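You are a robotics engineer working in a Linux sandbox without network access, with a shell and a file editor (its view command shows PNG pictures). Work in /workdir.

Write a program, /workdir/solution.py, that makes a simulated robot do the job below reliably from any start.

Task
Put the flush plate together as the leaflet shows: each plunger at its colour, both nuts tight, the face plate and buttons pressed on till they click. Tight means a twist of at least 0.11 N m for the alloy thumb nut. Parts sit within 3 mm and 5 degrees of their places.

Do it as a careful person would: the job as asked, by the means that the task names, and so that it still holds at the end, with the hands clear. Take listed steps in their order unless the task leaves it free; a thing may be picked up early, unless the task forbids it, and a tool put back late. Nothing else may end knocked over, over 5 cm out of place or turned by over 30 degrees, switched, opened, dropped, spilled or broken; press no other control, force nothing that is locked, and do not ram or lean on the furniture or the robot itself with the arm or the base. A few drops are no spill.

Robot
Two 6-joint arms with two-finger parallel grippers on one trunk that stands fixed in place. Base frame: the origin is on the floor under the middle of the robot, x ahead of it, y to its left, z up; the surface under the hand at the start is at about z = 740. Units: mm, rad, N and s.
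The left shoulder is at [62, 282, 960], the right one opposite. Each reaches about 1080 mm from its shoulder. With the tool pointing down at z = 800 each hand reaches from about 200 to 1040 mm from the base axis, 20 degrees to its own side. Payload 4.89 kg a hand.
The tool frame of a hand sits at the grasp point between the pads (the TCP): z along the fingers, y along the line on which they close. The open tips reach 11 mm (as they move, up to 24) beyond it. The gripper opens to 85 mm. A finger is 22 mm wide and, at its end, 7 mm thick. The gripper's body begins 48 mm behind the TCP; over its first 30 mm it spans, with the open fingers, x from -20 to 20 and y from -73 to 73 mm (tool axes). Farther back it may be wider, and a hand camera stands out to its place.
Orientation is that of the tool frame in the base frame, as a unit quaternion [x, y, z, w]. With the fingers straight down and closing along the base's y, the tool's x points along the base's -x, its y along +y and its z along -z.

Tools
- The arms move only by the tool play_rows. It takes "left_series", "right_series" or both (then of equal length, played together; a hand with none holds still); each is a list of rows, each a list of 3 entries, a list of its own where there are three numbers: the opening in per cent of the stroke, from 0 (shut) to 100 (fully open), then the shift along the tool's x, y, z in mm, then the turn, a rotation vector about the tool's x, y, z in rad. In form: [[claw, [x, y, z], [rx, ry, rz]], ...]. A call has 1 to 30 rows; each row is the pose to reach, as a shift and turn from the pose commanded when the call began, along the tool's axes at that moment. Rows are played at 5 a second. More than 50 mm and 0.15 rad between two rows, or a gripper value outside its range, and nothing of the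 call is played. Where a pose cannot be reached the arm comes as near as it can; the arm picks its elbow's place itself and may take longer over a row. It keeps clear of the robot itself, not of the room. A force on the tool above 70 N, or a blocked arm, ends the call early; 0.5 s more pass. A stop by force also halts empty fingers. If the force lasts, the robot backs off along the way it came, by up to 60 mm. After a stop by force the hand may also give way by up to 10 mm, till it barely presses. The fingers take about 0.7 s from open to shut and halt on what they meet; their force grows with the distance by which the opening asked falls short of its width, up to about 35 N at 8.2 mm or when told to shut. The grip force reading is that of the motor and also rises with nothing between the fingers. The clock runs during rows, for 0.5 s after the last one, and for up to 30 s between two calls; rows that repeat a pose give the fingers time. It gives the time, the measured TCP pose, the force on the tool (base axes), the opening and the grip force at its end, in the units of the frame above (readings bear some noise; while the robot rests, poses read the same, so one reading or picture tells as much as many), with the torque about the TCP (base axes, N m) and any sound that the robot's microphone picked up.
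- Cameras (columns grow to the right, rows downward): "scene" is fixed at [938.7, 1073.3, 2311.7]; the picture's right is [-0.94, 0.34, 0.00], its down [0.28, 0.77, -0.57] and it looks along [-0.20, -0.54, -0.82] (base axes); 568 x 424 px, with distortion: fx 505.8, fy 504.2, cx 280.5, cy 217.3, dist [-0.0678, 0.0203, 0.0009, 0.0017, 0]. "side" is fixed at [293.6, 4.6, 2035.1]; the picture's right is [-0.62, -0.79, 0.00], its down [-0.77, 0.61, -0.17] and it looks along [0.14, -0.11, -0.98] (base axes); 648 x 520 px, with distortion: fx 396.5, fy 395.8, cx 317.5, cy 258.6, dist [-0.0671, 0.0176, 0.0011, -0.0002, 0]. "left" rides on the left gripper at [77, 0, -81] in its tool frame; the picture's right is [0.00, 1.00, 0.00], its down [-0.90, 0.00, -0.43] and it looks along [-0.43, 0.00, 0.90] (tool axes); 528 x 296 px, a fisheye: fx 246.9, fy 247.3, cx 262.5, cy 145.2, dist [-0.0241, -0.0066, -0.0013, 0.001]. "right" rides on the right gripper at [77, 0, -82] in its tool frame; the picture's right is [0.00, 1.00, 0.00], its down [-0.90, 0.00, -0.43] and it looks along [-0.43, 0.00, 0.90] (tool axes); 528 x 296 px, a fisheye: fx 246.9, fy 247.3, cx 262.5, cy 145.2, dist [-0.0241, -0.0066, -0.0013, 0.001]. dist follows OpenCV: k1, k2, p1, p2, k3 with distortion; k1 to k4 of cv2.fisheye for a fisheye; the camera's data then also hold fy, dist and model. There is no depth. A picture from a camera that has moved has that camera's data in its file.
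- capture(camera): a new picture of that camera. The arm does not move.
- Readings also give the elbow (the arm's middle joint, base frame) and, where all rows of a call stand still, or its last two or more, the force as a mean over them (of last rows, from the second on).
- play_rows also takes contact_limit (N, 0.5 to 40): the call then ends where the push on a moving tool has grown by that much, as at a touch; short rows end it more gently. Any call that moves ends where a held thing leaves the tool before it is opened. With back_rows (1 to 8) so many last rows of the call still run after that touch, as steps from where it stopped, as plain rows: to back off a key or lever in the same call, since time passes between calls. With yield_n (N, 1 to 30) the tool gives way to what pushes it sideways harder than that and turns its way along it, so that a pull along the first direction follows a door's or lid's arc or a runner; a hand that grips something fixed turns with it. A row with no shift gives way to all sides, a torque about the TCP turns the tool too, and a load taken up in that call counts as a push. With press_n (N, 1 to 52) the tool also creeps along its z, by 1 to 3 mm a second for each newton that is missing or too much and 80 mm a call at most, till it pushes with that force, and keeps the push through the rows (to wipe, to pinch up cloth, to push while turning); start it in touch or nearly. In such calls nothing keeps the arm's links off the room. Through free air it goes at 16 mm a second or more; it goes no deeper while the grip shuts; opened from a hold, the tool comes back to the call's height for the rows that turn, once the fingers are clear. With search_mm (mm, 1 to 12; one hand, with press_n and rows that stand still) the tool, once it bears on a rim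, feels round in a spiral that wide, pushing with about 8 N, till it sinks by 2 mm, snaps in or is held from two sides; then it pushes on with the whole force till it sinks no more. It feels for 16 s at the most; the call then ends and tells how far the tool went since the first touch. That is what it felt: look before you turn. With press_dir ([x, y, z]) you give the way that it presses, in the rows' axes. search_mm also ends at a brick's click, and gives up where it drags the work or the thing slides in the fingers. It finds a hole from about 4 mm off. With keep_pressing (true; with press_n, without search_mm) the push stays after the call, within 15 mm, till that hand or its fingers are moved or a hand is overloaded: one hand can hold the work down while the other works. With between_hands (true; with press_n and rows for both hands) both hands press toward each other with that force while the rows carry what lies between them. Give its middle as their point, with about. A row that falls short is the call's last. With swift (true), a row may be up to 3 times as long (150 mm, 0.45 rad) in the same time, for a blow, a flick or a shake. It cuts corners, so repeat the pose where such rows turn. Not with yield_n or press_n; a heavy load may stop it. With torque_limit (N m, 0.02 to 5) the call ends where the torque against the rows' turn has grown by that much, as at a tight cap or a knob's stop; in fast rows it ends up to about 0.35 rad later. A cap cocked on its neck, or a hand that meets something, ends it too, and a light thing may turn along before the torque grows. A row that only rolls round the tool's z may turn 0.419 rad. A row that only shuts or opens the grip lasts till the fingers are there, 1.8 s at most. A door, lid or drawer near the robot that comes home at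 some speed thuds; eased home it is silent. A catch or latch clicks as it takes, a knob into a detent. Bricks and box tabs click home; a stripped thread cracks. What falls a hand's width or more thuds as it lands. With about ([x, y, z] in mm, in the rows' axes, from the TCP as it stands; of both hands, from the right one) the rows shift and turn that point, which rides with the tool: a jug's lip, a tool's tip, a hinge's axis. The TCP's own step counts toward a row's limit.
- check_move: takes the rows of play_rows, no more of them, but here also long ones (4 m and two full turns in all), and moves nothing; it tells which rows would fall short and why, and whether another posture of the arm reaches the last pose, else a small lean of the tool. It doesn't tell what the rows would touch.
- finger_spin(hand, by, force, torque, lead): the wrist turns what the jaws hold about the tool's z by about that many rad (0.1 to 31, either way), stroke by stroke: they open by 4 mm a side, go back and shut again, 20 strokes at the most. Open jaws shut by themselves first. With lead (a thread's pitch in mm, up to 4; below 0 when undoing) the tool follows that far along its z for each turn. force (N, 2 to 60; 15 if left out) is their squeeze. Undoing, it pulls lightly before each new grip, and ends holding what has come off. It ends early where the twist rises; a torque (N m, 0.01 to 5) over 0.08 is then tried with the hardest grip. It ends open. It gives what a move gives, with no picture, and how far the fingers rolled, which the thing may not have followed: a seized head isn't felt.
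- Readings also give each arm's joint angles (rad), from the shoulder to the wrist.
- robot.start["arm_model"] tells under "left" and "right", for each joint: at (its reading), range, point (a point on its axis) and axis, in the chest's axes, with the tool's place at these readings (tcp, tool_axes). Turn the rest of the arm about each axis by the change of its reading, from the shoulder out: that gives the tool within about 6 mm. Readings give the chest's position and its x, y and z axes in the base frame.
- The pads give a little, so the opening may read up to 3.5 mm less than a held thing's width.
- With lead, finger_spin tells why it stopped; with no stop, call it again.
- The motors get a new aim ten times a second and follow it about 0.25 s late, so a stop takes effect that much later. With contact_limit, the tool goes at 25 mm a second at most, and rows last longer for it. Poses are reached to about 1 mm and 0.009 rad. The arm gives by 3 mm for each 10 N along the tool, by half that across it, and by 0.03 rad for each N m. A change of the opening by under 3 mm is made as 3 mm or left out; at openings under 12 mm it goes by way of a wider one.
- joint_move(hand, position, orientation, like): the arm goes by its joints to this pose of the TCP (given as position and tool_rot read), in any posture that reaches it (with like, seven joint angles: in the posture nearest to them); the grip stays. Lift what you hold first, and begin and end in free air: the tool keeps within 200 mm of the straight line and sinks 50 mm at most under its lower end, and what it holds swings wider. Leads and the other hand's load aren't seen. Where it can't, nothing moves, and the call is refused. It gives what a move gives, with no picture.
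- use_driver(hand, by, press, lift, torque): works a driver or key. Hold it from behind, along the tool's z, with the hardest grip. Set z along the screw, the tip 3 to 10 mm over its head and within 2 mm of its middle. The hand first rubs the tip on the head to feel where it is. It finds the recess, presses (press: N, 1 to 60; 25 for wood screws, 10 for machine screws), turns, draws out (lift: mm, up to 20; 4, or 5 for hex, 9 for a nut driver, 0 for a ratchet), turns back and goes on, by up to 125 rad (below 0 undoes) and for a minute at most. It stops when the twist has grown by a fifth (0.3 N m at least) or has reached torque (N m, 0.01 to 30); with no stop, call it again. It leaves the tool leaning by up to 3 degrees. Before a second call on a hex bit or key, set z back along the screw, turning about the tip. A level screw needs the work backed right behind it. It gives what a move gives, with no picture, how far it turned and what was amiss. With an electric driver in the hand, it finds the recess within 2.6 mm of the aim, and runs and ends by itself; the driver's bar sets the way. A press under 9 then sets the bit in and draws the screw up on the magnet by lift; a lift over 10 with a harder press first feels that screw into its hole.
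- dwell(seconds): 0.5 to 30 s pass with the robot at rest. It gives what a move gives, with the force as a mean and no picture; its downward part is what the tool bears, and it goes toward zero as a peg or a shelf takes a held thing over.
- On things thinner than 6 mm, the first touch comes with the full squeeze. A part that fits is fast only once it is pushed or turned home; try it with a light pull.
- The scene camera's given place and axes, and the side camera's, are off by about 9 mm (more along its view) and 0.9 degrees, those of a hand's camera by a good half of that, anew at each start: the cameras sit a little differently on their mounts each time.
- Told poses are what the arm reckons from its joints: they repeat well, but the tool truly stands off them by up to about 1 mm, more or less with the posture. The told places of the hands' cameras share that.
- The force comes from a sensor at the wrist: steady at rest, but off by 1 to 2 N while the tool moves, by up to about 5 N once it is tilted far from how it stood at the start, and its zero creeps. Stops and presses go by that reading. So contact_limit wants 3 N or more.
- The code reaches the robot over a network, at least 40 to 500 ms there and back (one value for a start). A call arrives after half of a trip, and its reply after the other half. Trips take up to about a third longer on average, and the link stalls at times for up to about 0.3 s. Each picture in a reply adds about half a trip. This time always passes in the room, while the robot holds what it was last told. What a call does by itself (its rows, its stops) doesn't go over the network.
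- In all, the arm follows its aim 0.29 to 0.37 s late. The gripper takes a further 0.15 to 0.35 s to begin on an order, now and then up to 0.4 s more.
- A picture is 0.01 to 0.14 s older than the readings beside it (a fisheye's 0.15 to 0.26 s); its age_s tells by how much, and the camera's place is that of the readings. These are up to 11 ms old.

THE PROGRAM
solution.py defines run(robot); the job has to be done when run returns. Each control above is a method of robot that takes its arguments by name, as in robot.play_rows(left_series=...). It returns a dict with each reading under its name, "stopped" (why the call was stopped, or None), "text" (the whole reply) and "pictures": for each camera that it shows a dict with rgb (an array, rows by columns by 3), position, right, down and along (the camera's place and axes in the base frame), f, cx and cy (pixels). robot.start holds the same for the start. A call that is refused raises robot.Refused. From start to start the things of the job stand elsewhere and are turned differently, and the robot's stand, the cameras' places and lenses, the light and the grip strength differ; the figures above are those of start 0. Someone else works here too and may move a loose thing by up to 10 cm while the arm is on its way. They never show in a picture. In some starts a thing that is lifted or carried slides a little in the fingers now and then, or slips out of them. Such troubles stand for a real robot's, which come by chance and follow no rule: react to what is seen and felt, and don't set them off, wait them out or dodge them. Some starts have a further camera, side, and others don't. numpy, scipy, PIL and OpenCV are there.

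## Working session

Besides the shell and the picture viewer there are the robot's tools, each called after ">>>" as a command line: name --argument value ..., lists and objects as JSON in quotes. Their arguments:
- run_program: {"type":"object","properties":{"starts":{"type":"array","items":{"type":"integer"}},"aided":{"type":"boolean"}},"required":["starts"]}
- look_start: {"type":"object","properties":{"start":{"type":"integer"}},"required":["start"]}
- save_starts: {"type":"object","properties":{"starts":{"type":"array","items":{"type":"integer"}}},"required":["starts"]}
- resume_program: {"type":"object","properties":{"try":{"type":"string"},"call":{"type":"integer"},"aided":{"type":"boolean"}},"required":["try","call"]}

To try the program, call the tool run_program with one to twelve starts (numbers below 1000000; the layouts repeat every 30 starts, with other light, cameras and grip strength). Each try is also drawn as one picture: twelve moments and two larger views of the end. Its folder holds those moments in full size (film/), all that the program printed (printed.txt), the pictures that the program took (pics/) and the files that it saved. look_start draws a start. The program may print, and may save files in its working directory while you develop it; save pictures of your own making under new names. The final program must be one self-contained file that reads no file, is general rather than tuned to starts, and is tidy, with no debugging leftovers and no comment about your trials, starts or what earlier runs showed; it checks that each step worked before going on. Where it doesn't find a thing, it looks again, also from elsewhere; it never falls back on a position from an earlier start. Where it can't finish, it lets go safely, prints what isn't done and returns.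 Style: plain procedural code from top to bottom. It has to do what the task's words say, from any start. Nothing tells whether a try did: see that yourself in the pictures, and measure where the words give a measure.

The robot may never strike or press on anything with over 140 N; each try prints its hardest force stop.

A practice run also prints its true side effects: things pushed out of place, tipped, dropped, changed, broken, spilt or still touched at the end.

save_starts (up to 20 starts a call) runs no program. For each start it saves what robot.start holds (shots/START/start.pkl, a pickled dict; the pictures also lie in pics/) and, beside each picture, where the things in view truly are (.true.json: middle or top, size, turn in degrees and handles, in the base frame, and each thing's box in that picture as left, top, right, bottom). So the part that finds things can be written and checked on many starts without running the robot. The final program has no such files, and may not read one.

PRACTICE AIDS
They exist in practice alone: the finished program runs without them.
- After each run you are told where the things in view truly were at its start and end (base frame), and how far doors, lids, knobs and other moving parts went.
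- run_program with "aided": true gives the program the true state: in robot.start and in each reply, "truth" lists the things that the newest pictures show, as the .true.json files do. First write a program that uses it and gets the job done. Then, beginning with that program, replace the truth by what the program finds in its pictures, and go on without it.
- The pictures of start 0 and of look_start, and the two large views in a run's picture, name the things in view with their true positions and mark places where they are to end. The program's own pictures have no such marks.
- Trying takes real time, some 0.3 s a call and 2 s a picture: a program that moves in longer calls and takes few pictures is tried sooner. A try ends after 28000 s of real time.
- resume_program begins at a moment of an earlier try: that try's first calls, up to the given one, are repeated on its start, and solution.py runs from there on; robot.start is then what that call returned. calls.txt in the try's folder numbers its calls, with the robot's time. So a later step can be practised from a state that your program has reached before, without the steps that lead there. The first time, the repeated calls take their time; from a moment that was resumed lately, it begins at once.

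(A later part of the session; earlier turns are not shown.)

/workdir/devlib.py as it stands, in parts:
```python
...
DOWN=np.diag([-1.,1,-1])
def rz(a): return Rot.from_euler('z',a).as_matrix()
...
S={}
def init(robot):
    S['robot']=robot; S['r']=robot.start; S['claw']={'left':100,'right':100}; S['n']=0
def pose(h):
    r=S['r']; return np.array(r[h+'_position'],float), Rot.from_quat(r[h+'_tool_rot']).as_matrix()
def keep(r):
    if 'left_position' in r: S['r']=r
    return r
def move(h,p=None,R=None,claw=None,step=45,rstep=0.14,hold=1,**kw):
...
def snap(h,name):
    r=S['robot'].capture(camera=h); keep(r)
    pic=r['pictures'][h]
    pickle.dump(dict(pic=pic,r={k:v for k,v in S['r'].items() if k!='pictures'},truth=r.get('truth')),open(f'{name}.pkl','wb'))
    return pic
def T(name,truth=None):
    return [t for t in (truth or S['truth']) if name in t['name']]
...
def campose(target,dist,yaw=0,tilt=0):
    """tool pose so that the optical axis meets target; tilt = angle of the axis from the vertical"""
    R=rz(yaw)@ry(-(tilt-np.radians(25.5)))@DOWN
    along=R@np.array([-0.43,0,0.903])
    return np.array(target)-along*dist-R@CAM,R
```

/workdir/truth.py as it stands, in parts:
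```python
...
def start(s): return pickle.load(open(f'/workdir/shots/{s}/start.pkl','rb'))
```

```bash
cd /workdir; cat > vw.py <<'E'
import pickle,cv2,numpy as np,sys,glob
def ld(f): return pickle.load(open(f,'rb'))
def montage(ims,cols,out):
    h=max(i.shape[0] for i in ims); w=max(i.shape[1] for i in ims)
    ims=[cv2.copyMakeBorder(i,0,h-i.shape[0],0,w-i.shape[1],0) for i in ims]
    while len(ims)%cols: ims.append(np.zeros_like(ims[0]))
    cv2.imwrite(out,np.vstack([np.hstack(ims[i:i+cols]) for i in range(0,len(ims),cols)]))
def crop(im,box,s): 
    x0,y0,x1,y1=box
    return cv2.resize(np.ascontiguousarray(im[y0:y1,x0:x1]),None,fx=s,fy=s,interpolation=cv2.INTER_CUBIC)
E
python3 -c "
from vw import *
R='runs/003_start0/'
ims=[cv2.rotate(crop(ld(R+f'leaf{k}.pkl')['pic']['rgb'][:,:,::-1],(60,0,468,296),2),cv2.ROTATE_180) for k in range(6)]
montage(ims,2,'v/a.png')
ims=[crop(ld(R+f'{n}_{i}.pkl')['pic']['rgb'][:,:,::-1],(200,85,330,205),3) for n in ['green_plunger0','blue_plunger0','return_spring0','return_spring1','thumb_nut0','thumb_nut1','large_flush0','small_flush0'] for i in range(2)]
montage(ims,4,'v/b.png')
ims=[crop(ld(R+f'{n}_{i}.pkl')['pic']['rgb'][:,:,::-1],(60,0,468,296),2) for n in ['mounting_frame0','retaining_bar0','face_plate0'] for i in range(2)]
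montage(ims,2,'v/c.png')
"
```

```text
(no output)
```

View /workdir/v/a.png

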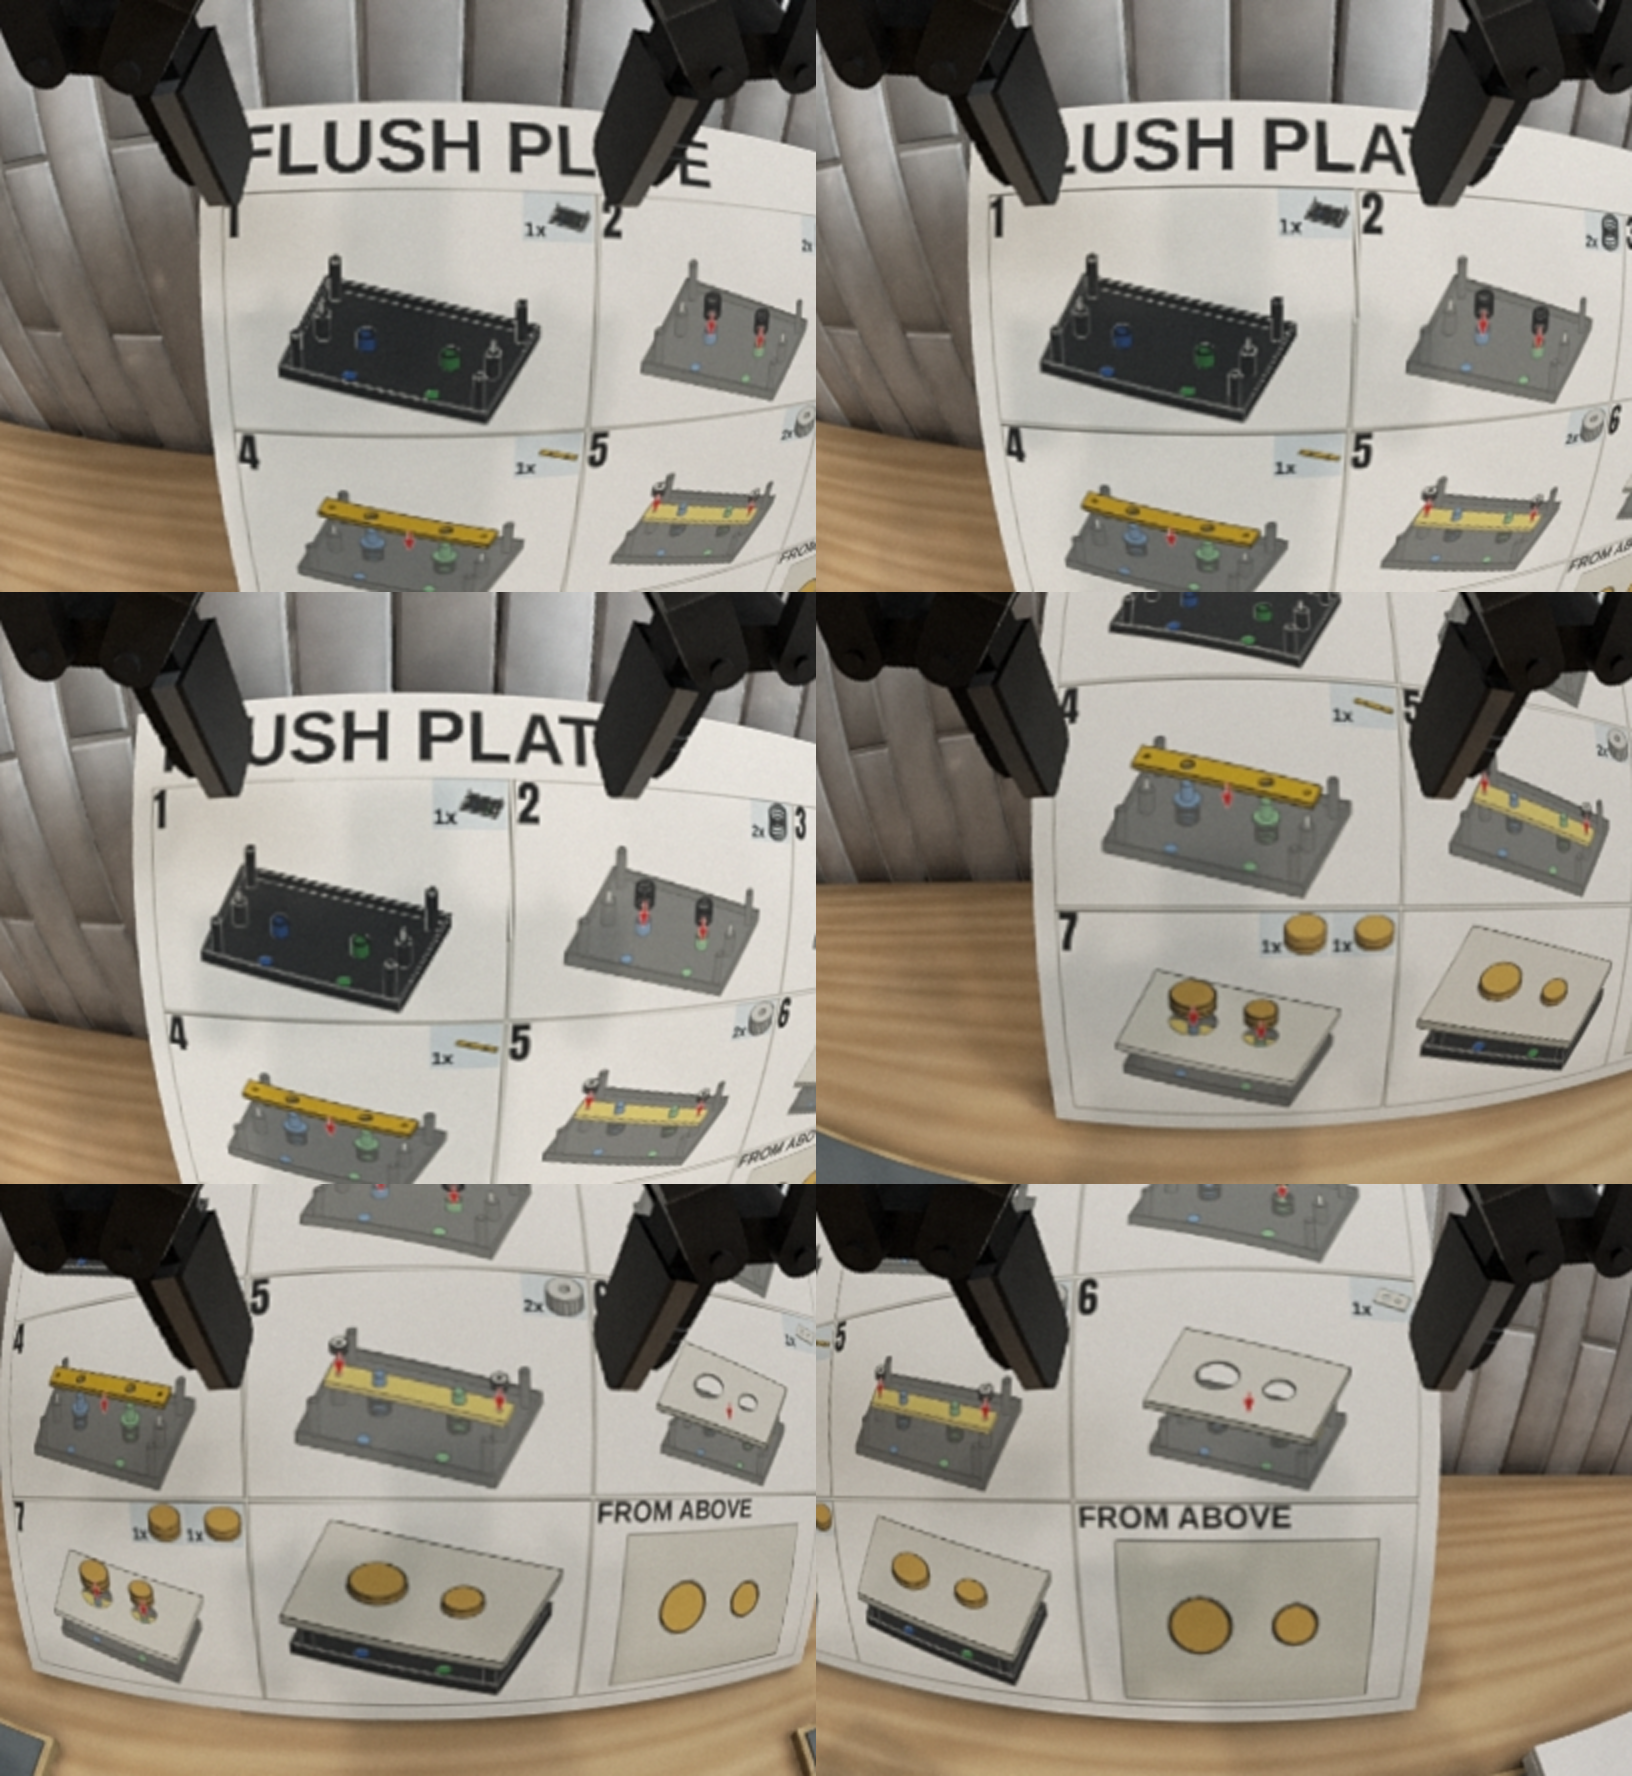

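View /workdir/v/b.png

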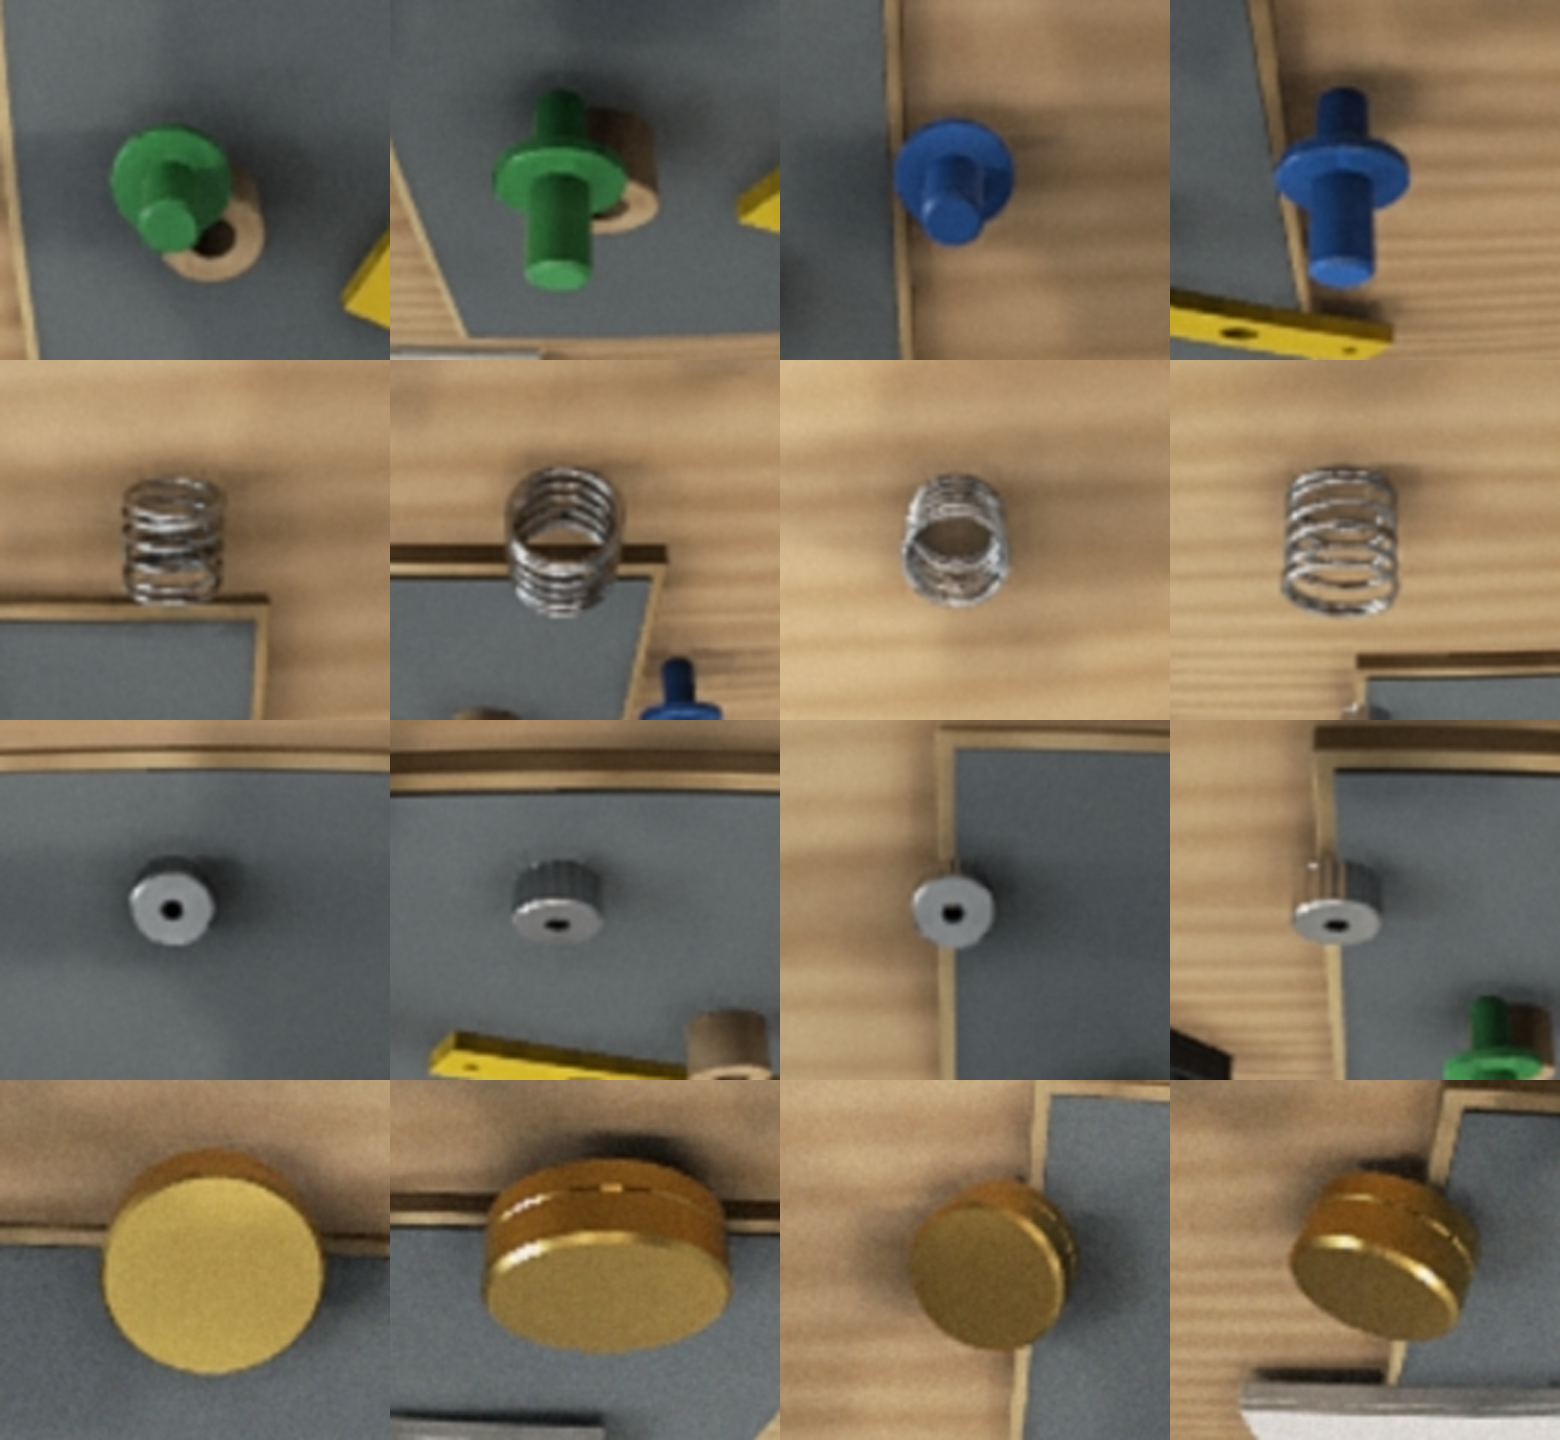

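View /workdir/v/c.png

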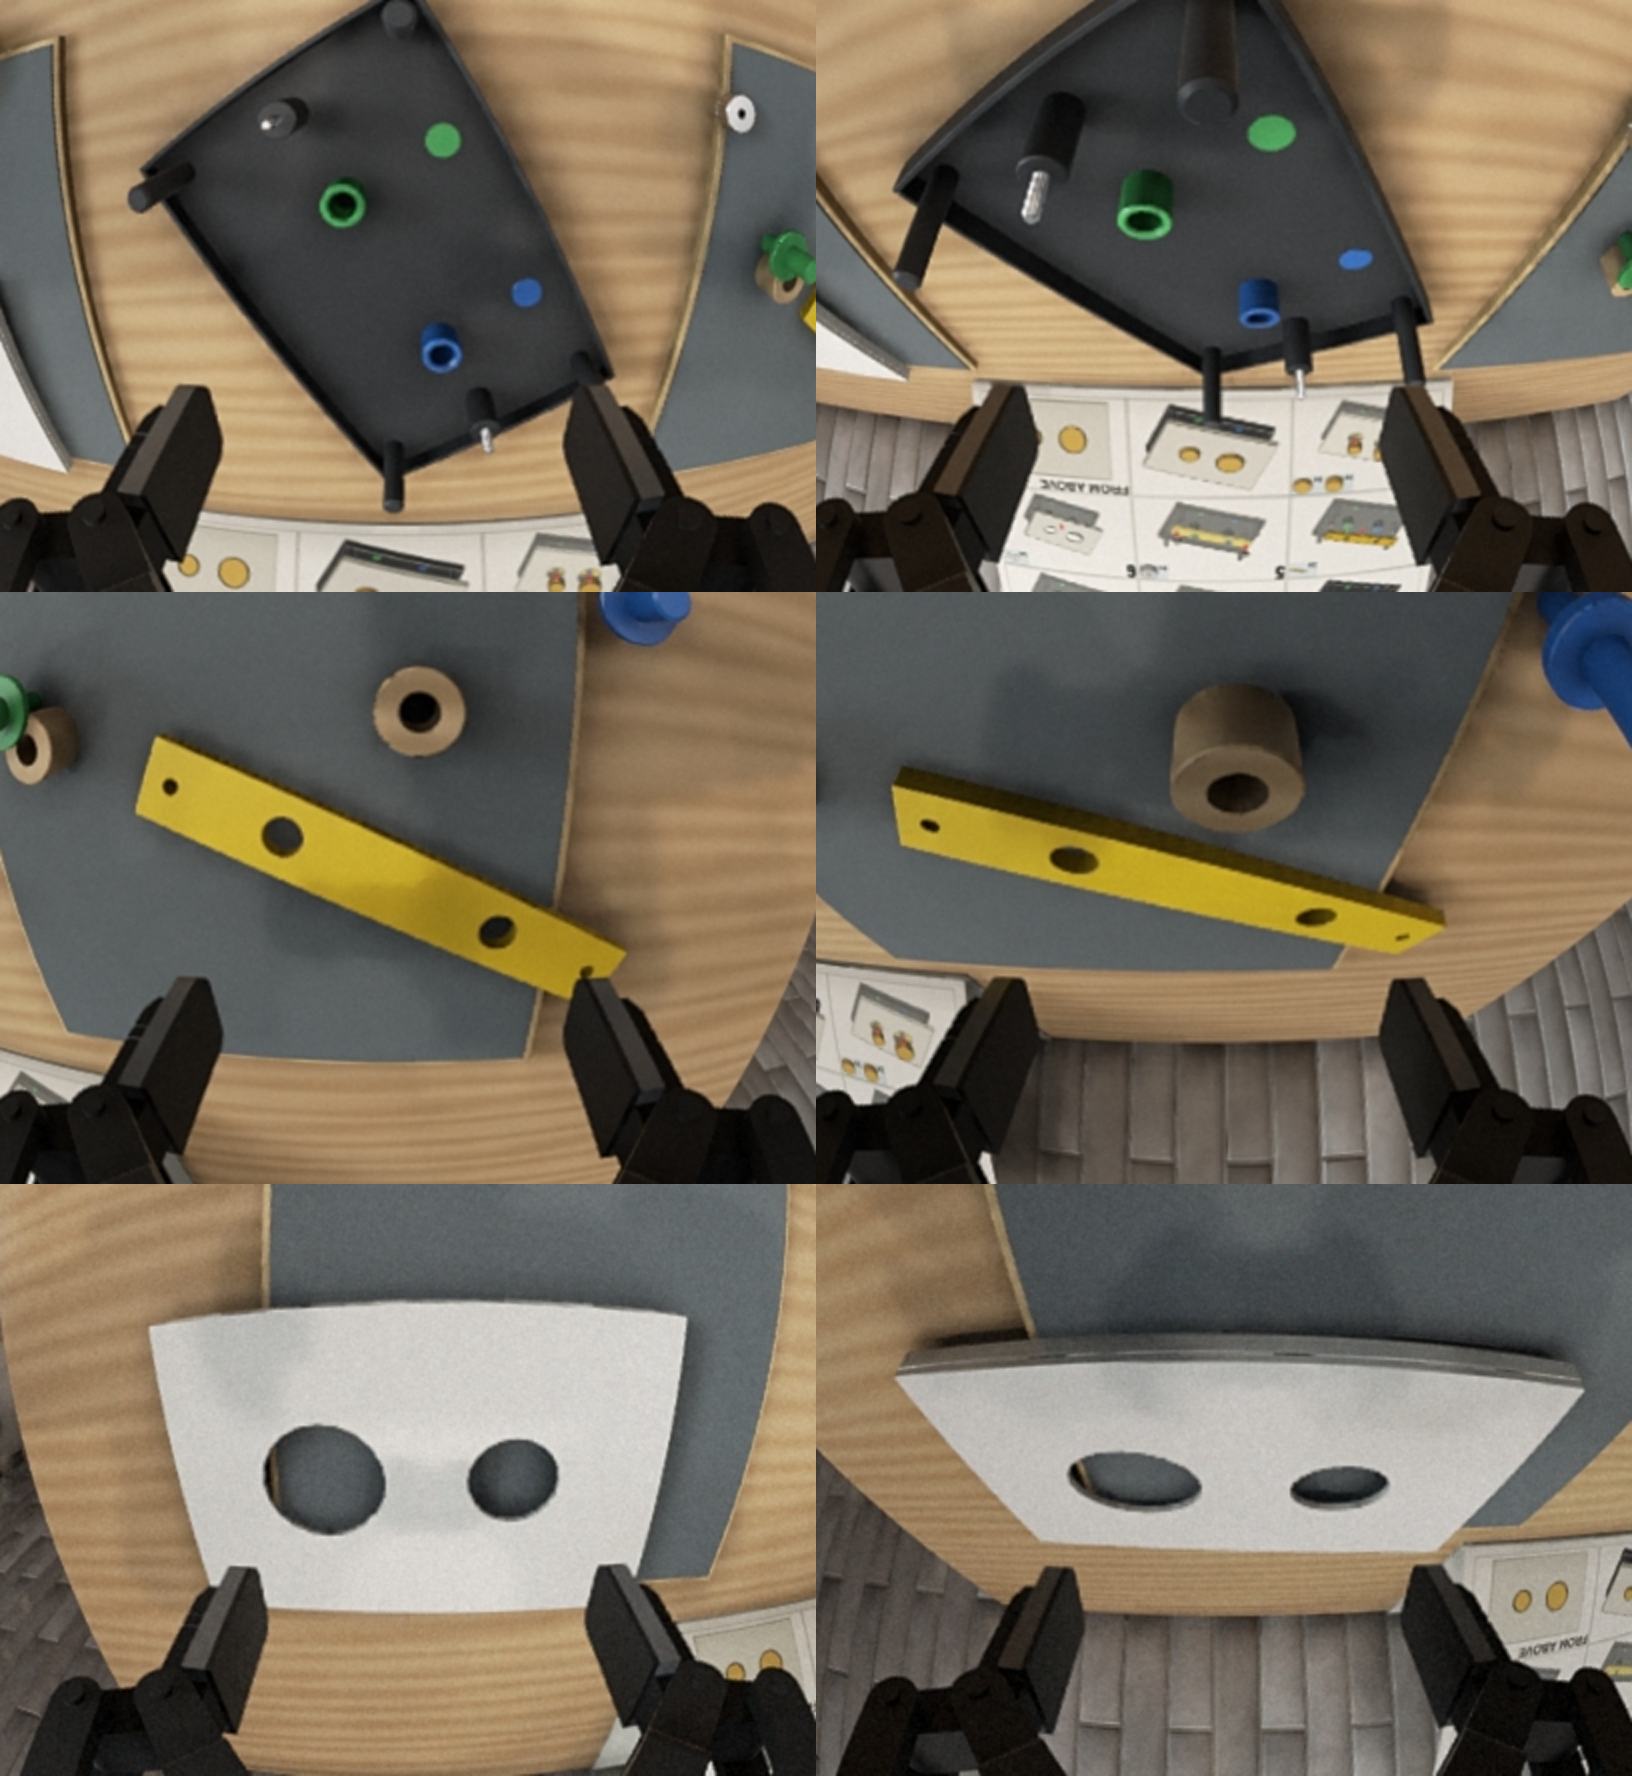

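```bash
cd /workdir; cat > explore2.py <<'E'
def run(robot):
    init(robot)
    S['truth']=robot.start['truth']
    c=np.array(T('mounting frame')[0]['centre'])
    for h in ['left','right']:
        k=0
        for yaw,tl,d in [(0,25.5,230),(60,25.5,200),(120,25.5,230),(120,5,170),(60,45,200),(0,45,200),(0,5,170),(-60,25.5,260),(-60,45,200),(-120,25.5,200),(-120,5,170),(-60,5,300)]:
            p,R=campose(c,d,np.radians(yaw),np.radians(tl))
            r=move(h,p,R,hold=2)
            snap(h,f'cal_{h}{k}');k+=1
        move(h,c+[0,0,150],DOWN)
        if h=='left':
            tgt=c+[0,0,120]
            for i in range(3):
                tgt=tgt+[7,-9,-3]
                for j in range(4):
                    r=move(h,tgt,DOWN,hold=1+(j==3)*3)
                    print('err',np.round(pose(h)[0]-tgt,2),r['left_tool_rot'],r['clock'])
            for j in range(3):
                r=keep(robot.play_rows(left_series=[[100,[0,0,0],[0,0,0]]]));print('still',np.round(pose(h)[0]-tgt,2),r['left_tool_rot'],r['clock'])
            for j in range(6):
                r=keep(robot.play_rows(left_series=[[100,[0.3,0,0],[0,0,0]]]));print('0.3',np.round(pose(h)[0]-tgt,2),r['left_tool_rot'],r['clock'])
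            move(h,[520,0,900],DOWN)
            for cl in [100,70,40,20,0]:
                r=move(h,claw=cl,hold=2); snap(h,f'claw{cl}')
                print(cl,r['left_width'],r['left_gripper_force'])
                z0=pose(h)[0]
                move(h,[520,0,785],DOWN)
                r=move(h,[520,0,735],DOWN,contact_limit=4)
                print(r['text'] if cl==100 else (r['left_position'],r['left_ft_force']))
                r=keep(robot.dwell(seconds=0.5)); print(r['left_position'],r['left_ft_force'],r.get('left_mean force'))
                move(h,[520,0,900],DOWN)
            move(h,[600,300,1000],DOWN,claw=100)
    move('left',[600,100,950],DOWN)
    p,R=campose([570,100,1010],270,np.radians(90),np.radians(90))
    move('right',[600,-250,1000],rz(np.radians(90))@DOWN)
    move('right',p,R,hold=2); snap('right','grip0')
    move('left',claw=0,hold=2); snap('right','grip1')
    move('left',R=rz(np.radians(-90))@DOWN,hold=2); snap('right','grip2')
    move('left',claw=100,hold=2); snap('right','grip3')
E
cat devlib.py explore2.py > solution.py
```

```text
(no output)
```

>>> run_program --starts '[28]' --aided true

```text
start 28: the program ran to its end; ended at 156 s after 113 calls; force stops 0; side effects: none; picture: runs/004_start28/film.png
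truly, at the start (base frame, mm): mounting frame middle [756.0, -59.0, 767.0], turned 163.0 degrees; retaining bar middle [867.0, 271.0, 753.0], turned -65.0 degrees; return spring middle [502.0, 371.0, 753.0], turned -102.0 degrees; blue plunger middle [725.0, 382.0, 772.0], turned -155.0 degrees; return spring middle [625.0, 290.0, 762.0], turned 43.0 degrees; green plunger middle [725.0, 233.0, 772.0], turned 4.0 degrees; face plate middle [793.0, -347.0, 755.0], turned -84.0 degrees; alloy thumb nut middle [658.0, 360.0, 754.0], turned -17.0 degrees; large flush button middle [556.0, -193.0, 750.0], turned 135.0 degrees; alloy thumb nut middle [616.0, 186.0, 754.0], turned -45.0 degrees; small flush button middle [640.0, -471.0, 759.0], turned 5.0 degrees; flush plate fittings board middle [744.0, -352.0, 744.0], turned -84.0 degrees; flush plate parts board middle [765.0, 300.0, 755.0], turned -91.0 degrees
truly, at the end (base frame, mm): mounting frame middle [756.0, -59.0, 767.0], turned 163.0 degrees; retaining bar middle [867.0, 271.0, 753.0], turned -65.0 degrees; return spring middle [502.0, 371.0, 753.0], turned -102.0 degrees; blue plunger middle [725.0, 382.0, 772.0], turned -155.0 degrees; return spring middle [625.0, 290.0, 762.0], turned 43.0 degrees; green plunger middle [725.0, 233.0, 772.0], turned 4.0 degrees; face plate middle [793.0, -347.0, 755.0], turned -84.0 degrees; alloy thumb nut middle [658.0, 360.0, 754.0], turned -17.0 degrees; large flush button middle [556.0, -193.0, 750.0], turned 135.0 degrees; alloy thumb nut middle [616.0, 186.0, 754.0], turned -45.0 degrees; small flush button middle [640.0, -471.0, 759.0], turned 5.0 degrees; flush plate parts board middle [765.0, 300.0, 755.0], turned -91.0 degrees
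, 0.0, 0.002] 54.2
0.3 [-0.4 -0.1 -0.1] [-0.004, 1.0, 0.0, 0.002] 55.1
0.3 [-0.4 -0.1 -0.1] [-0.004, 1.0, 0.0, 0.002] 56.1
0.3 [-1.8 -0.4 -0.2] [-0.004, 1.0, 0.0, 0.002] 57.0
0.3 [-1.7 -0.4  0. ] [-0.004, 1.0, 0.0, 0.002] 57.9
100 85.2 0.1
STOP stopped in row 2 (left hand): the force on the tool changed by as much as was asked; the commanded pose now lies on the row's line, as far along as the tool got
clock: 65.8
left_position: [519.6, 0.2, 750.3]
left_tool_rot: [0.0, 1.0, 0.001, -0.001]
left_ft_force: [0.0, 0.6, 0.9]
left_wrist_torque: [-0.05, -0.03, 0.02]
left_width: 85.2
left_gripper_force: 0.4
left_joint angles: [0.524, 0.658, 0.0, 1.798, 2.454, 1.571, 0.522]
left_elbow: [282.0, 284.0, 1296.2]
right_position: [687.7, -323.7, 1013.5]
right_tool_rot: [0.0, 1.0, -0.001, 0.001]
right_ft_force: [0.4, -0.3, 0.2]
right_wrist_torque: [0.05, 0.05, -0.01]
right_width: 85.2
right_gripper_force: 0.1
right_joint angles: [-0.059, 0.342, 0.0, 1.499, 1.843, 1.573, -0.061]
right_elbow: [203.0, -421.9, 1359.9]
left joints allow a turn about the tool's z of: [3.491, -2.443]
chest position: [0.0, -0.0, 960.1]
chest axes: [[1.0, 0.0, 0.0], [0.0, 1.0, 0.0], [0.0, 0.0, 1.0]]
stopped in row 2 (left hand): the force on the tool changed by as much as was asked; the commanded pose now lies on the row's line, as far along as the tool got
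[519.6, 0.1, 750.3] [-0.2, 0.4, 0.5] [-0.14, 0.42, 0.61]
70 59.2 0.2
STOP stopped in row 2 (left hand): the force on the tool changed by as much as was asked; the commanded pose now lies on the row's line, as far along as the tool got
([520.2, -0.7, 758.6], [-0.4, 0.0, 1.0])
[520.1, -0.7, 758.6] [0.0, -0.1, 0.5] [-0.05, -0.15, 0.59]
40 34.4 0.1
STOP stopped in row 2 (left hand): the force on the tool changed by as much as was asked; the commanded pose now lies on the row's line, as far along as the tool got
([519.5, 0.1, 762.7], [-0.1, 0.1, 1.6])
[519.5, 0.1, 762.7] [-0.2, 0.1, 0.8] [0.05, 0.08, 0.94]
20 17.2 0.1
STOP stopped in row 2 (left hand): the force on the tool changed by as much as was asked; the commanded pose now lies on the row's line, as far along as the tool got
([520.4, 0.5, 763.9], [-0.5, 0.0, 1.1])
[520.3, 0.5, 763.9] [-0.3, -0.3, 0.2] [-0.26, -0.18, 0.36]
0 0.0 29.8
STOP stopped in row 2 (left hand): the force on the tool changed by as much as was asked; the commanded pose now lies on the row's line, as far along as the tool got
([519.8, -0.2, 763.4], [0.0, -0.2, 0.9])
[519.8, -0.2, 763.5] [-0.1, -0.1, 0.6] [0.01, -0.08, 0.78]
```

```bash
cd /workdir; cat runs/*_start28/printed.txt
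```

```text
err [ 0.8 -0.3 -0.2] [0.001, 1.0, 0.001, 0.001] 35.3
err [-0.3 -0.1  0.1] [0.001, 1.0, -0.003, 0.0] 36.5
err [-0.3 -0.1 -0.1] [-0.004, 1.0, 0.001, 0.002] 37.6
err [-0.3 -0.2 -0.1] [0.001, 1.0, 0.002, -0.003] 39.3
err [0.  0.6 0. ] [0.001, 1.0, -0.004, 0.0] 40.4
err [ 0.4 -0.5  0.1] [0.001, 1.0, 0.001, 0.002] 41.6
err [ 0.5 -0.5  0.2] [0.001, 1.0, 0.0, 0.002] 42.7
err [0.  0.8 0. ] [-0.003, 1.0, 0.002, -0.003] 44.4
err [-0.2  0.1 -0.4] [0.001, 1.0, -0.004, 0.0] 45.6
err [-0.2  0.   0.8] [0.001, 1.0, 0.0, 0.002] 46.7
err [-0.2 -0.1 -0.5] [0.001, 1.0, 0.002, -0.003] 47.8
err [ 0.4 -0.3  0.1] [-0.004, 1.0, 0.0, 0.002] 49.5
still [ 0.4 -0.3  0. ] [-0.004, 1.0, 0.0, 0.002] 50.5
still [ 0.4 -0.3  0. ] [-0.004, 1.0, 0.0, 0.002] 51.4
still [ 0.4 -0.3  0. ] [-0.004, 1.0, 0.0, 0.002] 52.3
0.3 [ 0.4 -0.3  0. ] [-0.004, 1.0, 0.0, 0.002] 53.2
0.3 [-0.4 -0.1 -0.1] [-0.004, 1.0, 0.0, 0.002] 54.2
0.3 [-0.4 -0.1 -0.1] [-0.004, 1.0, 0.0, 0.002] 55.1
0.3 [-0.4 -0.1 -0.1] [-0.004, 1.0, 0.0, 0.002] 56.1
0.3 [-1.8 -0.4 -0.2] [-0.004, 1.0, 0.0, 0.002] 57.0
0.3 [-1.7 -0.4  0. ] [-0.004, 1.0, 0.0, 0.002] 57.9
100 85.2 0.1
STOP stopped in row 2 (left hand): the force on the tool changed by as much as was asked; the commanded pose now lies on the row's line, as far along as the tool got
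clock: 65.8
left_position: [519.6, 0.2, 750.3]
left_tool_rot: [0.0, 1.0, 0.001, -0.001]
left_ft_force: [0.0, 0.6, 0.9]
left_wrist_torque: [-0.05, -0.03, 0.02]
left_width: 85.2
left_gripper_force: 0.4
left_joint angles: [0.524, 0.658, 0.0, 1.798, 2.454, 1.571, 0.522]
left_elbow: [282.0, 284.0, 1296.2]
right_position: [687.7, -323.7, 1013.5]
right_tool_rot: [0.0, 1.0, -0.001, 0.001]
right_ft_force: [0.4, -0.3, 0.2]
right_wrist_torque: [0.05, 0.05, -0.01]
right_width: 85.2
right_gripper_force: 0.1
right_joint angles: [-0.059, 0.342, 0.0, 1.499, 1.843, 1.573, -0.061]
right_elbow: [203.0, -421.9, 1359.9]
left joints allow a turn about the tool's z of: [3.491, -2.443]
chest position: [0.0, -0.0, 960.1]
chest axes: [[1.0, 0.0, 0.0], [0.0, 1.0, 0.0], [0.0, 0.0, 1.0]]
stopped in row 2 (left hand): the force on the tool changed by as much as was asked; the commanded pose now lies on the row's line, as far along as the tool got
[519.6, 0.1, 750.3] [-0.2, 0.4, 0.5] [-0.14, 0.42, 0.61]
70 59.2 0.2
STOP stopped in row 2 (left hand): the force on the tool changed by as much as was asked; the commanded pose now lies on the row's line, as far along as the tool got
([520.2, -0.7, 758.6], [-0.4, 0.0, 1.0])
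[520.1, -0.7, 758.6] [0.0, -0.1, 0.5] [-0.05, -0.15, 0.59]
40 34.4 0.1
STOP stopped in row 2 (left hand): the force on the tool changed by as much as was asked; the commanded pose now lies on the row's line, as far along as the tool got
([519.5, 0.1, 762.7], [-0.1, 0.1, 1.6])
[519.5, 0.1, 762.7] [-0.2, 0.1, 0.8] [0.05, 0.08, 0.94]
20 17.2 0.1
STOP stopped in row 2 (left hand): the force on the tool changed by as much as was asked; the commanded pose now lies on the row's line, as far along as the tool got
([520.4, 0.5, 763.9], [-0.5, 0.0, 1.1])
[520.3, 0.5, 763.9] [-0.3, -0.3, 0.2] [-0.26, -0.18, 0.36]
0 0.0 29.8
STOP stopped in row 2 (left hand): the force on the tool changed by as much as was asked; the commanded pose now lies on the row's line, as far along as the tool got
([519.8, -0.2, 763.4], [0.0, -0.2, 0.9])
[519.8, -0.2, 763.5] [-0.1, -0.1, 0.6] [0.01, -0.08, 0.78]
```

```bash
cd /workdir; python3 -c "
from vw import *
R='runs/004_start28/'
ims=[crop(ld(R+f'grip{k}.pkl')['pic']['rgb'][:,:,::-1],(130,0,400,296),2) for k in range(4)]
ims+=[crop(ld(R+f'claw{k}.pkl')['pic']['rgb'][:,:,::-1],(130,100,400,296),2) for k in [100,70,40,20,0]]
montage(ims,3,'v/a.png')
from scipy.spatial.transform import Rotation as Rot
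for h in ['left','right']:
  for k in range(12):
    d=ld(R+f'cal_{h}{k}.pkl'); p=d['pic']; r=d['r']
    Rt=Rot.from_quat(r[h+'_tool_rot']).as_matrix(); Rc=np.array([p['right'],p['down'],p['along']]).T
    print(h,k,np.round(Rt.T@(p['position']-np.array(r[h+'_position'])),2),np.round(Rot.from_matrix(Rt.T@Rc).as_rotvec(),4),p['age_s'])
"
```

```text
left 0 [ 77.66  -0.4  -80.14] [-0.351  -0.3499  1.5443] 0.258
left 1 [ 78.04   0.51 -80.28] [-0.3482 -0.3501  1.5446] 0.235
left 2 [ 77.2    0.9  -80.25] [-0.351  -0.35    1.5446] 0.259
left 3 [ 76.4    1.14 -79.97] [-0.3488 -0.3491  1.5439] 0.235
left 4 [ 78.28   0.24 -80.34] [-0.3485 -0.3518  1.5439] 0.249
left 5 [ 78.1   -0.79 -80.32] [-0.3488 -0.3492  1.5453] 0.26
left 6 [ 77.49  -0.73 -80.24] [-0.3502 -0.3488  1.5443] 0.246
left 7 [ 76.55  -1.01 -80.43] [-0.3493 -0.3469  1.5441] 0.247
left 8 [ 77.33  -1.29 -80.04] [-0.349  -0.3492  1.543 ] 0.256
left 9 [ 75.67  -0.1  -80.15] [-0.3477 -0.3491  1.5441] 0.259
left 10 [ 7.574e+01 -6.000e-02 -8.078e+01] [-0.3478 -0.347   1.5447] 0.252
left 11 [ 75.93  -0.71 -80.49] [-0.3498 -0.3481  1.5431] 0.236
right 0 [ 74.44  -0.16 -78.05] [-0.3499 -0.3478  1.5446] 0.238
right 1 [ 74.46  -1.06 -78.38] [-0.3493 -0.3485  1.5449] 0.241
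right 2 [ 75.56  -1.08 -78.12] [-0.3468 -0.3489  1.5438] 0.215
right 3 [ 75.87  -1.07 -77.76] [-0.3488 -0.3504  1.5452] 0.238
right 4 [ 74.62  -0.91 -77.92] [-0.3481 -0.3509  1.5434] 0.216
right 5 [ 74.42   0.25 -77.53] [-0.3488 -0.3512  1.5451] 0.229
right 6 [ 74.35   0.16 -78.36] [-0.3511 -0.3468  1.5443] 0.237
right 7 [ 74.93   0.99 -77.93] [-0.3482 -0.3474  1.5444] 0.229
right 8 [ 74.9    1.18 -78.19] [-0.3488 -0.3498  1.5445] 0.237
right 9 [ 76.14   0.8  -78.29] [-0.3477 -0.3489  1.5439] 0.248
right 10 [ 76.07   0.89 -77.74] [-0.3487 -0.3482  1.5449] 0.234
right 11 [ 74.98   1.05 -78.  ] [-0.3497 -0.347   1.5452] 0.247
```

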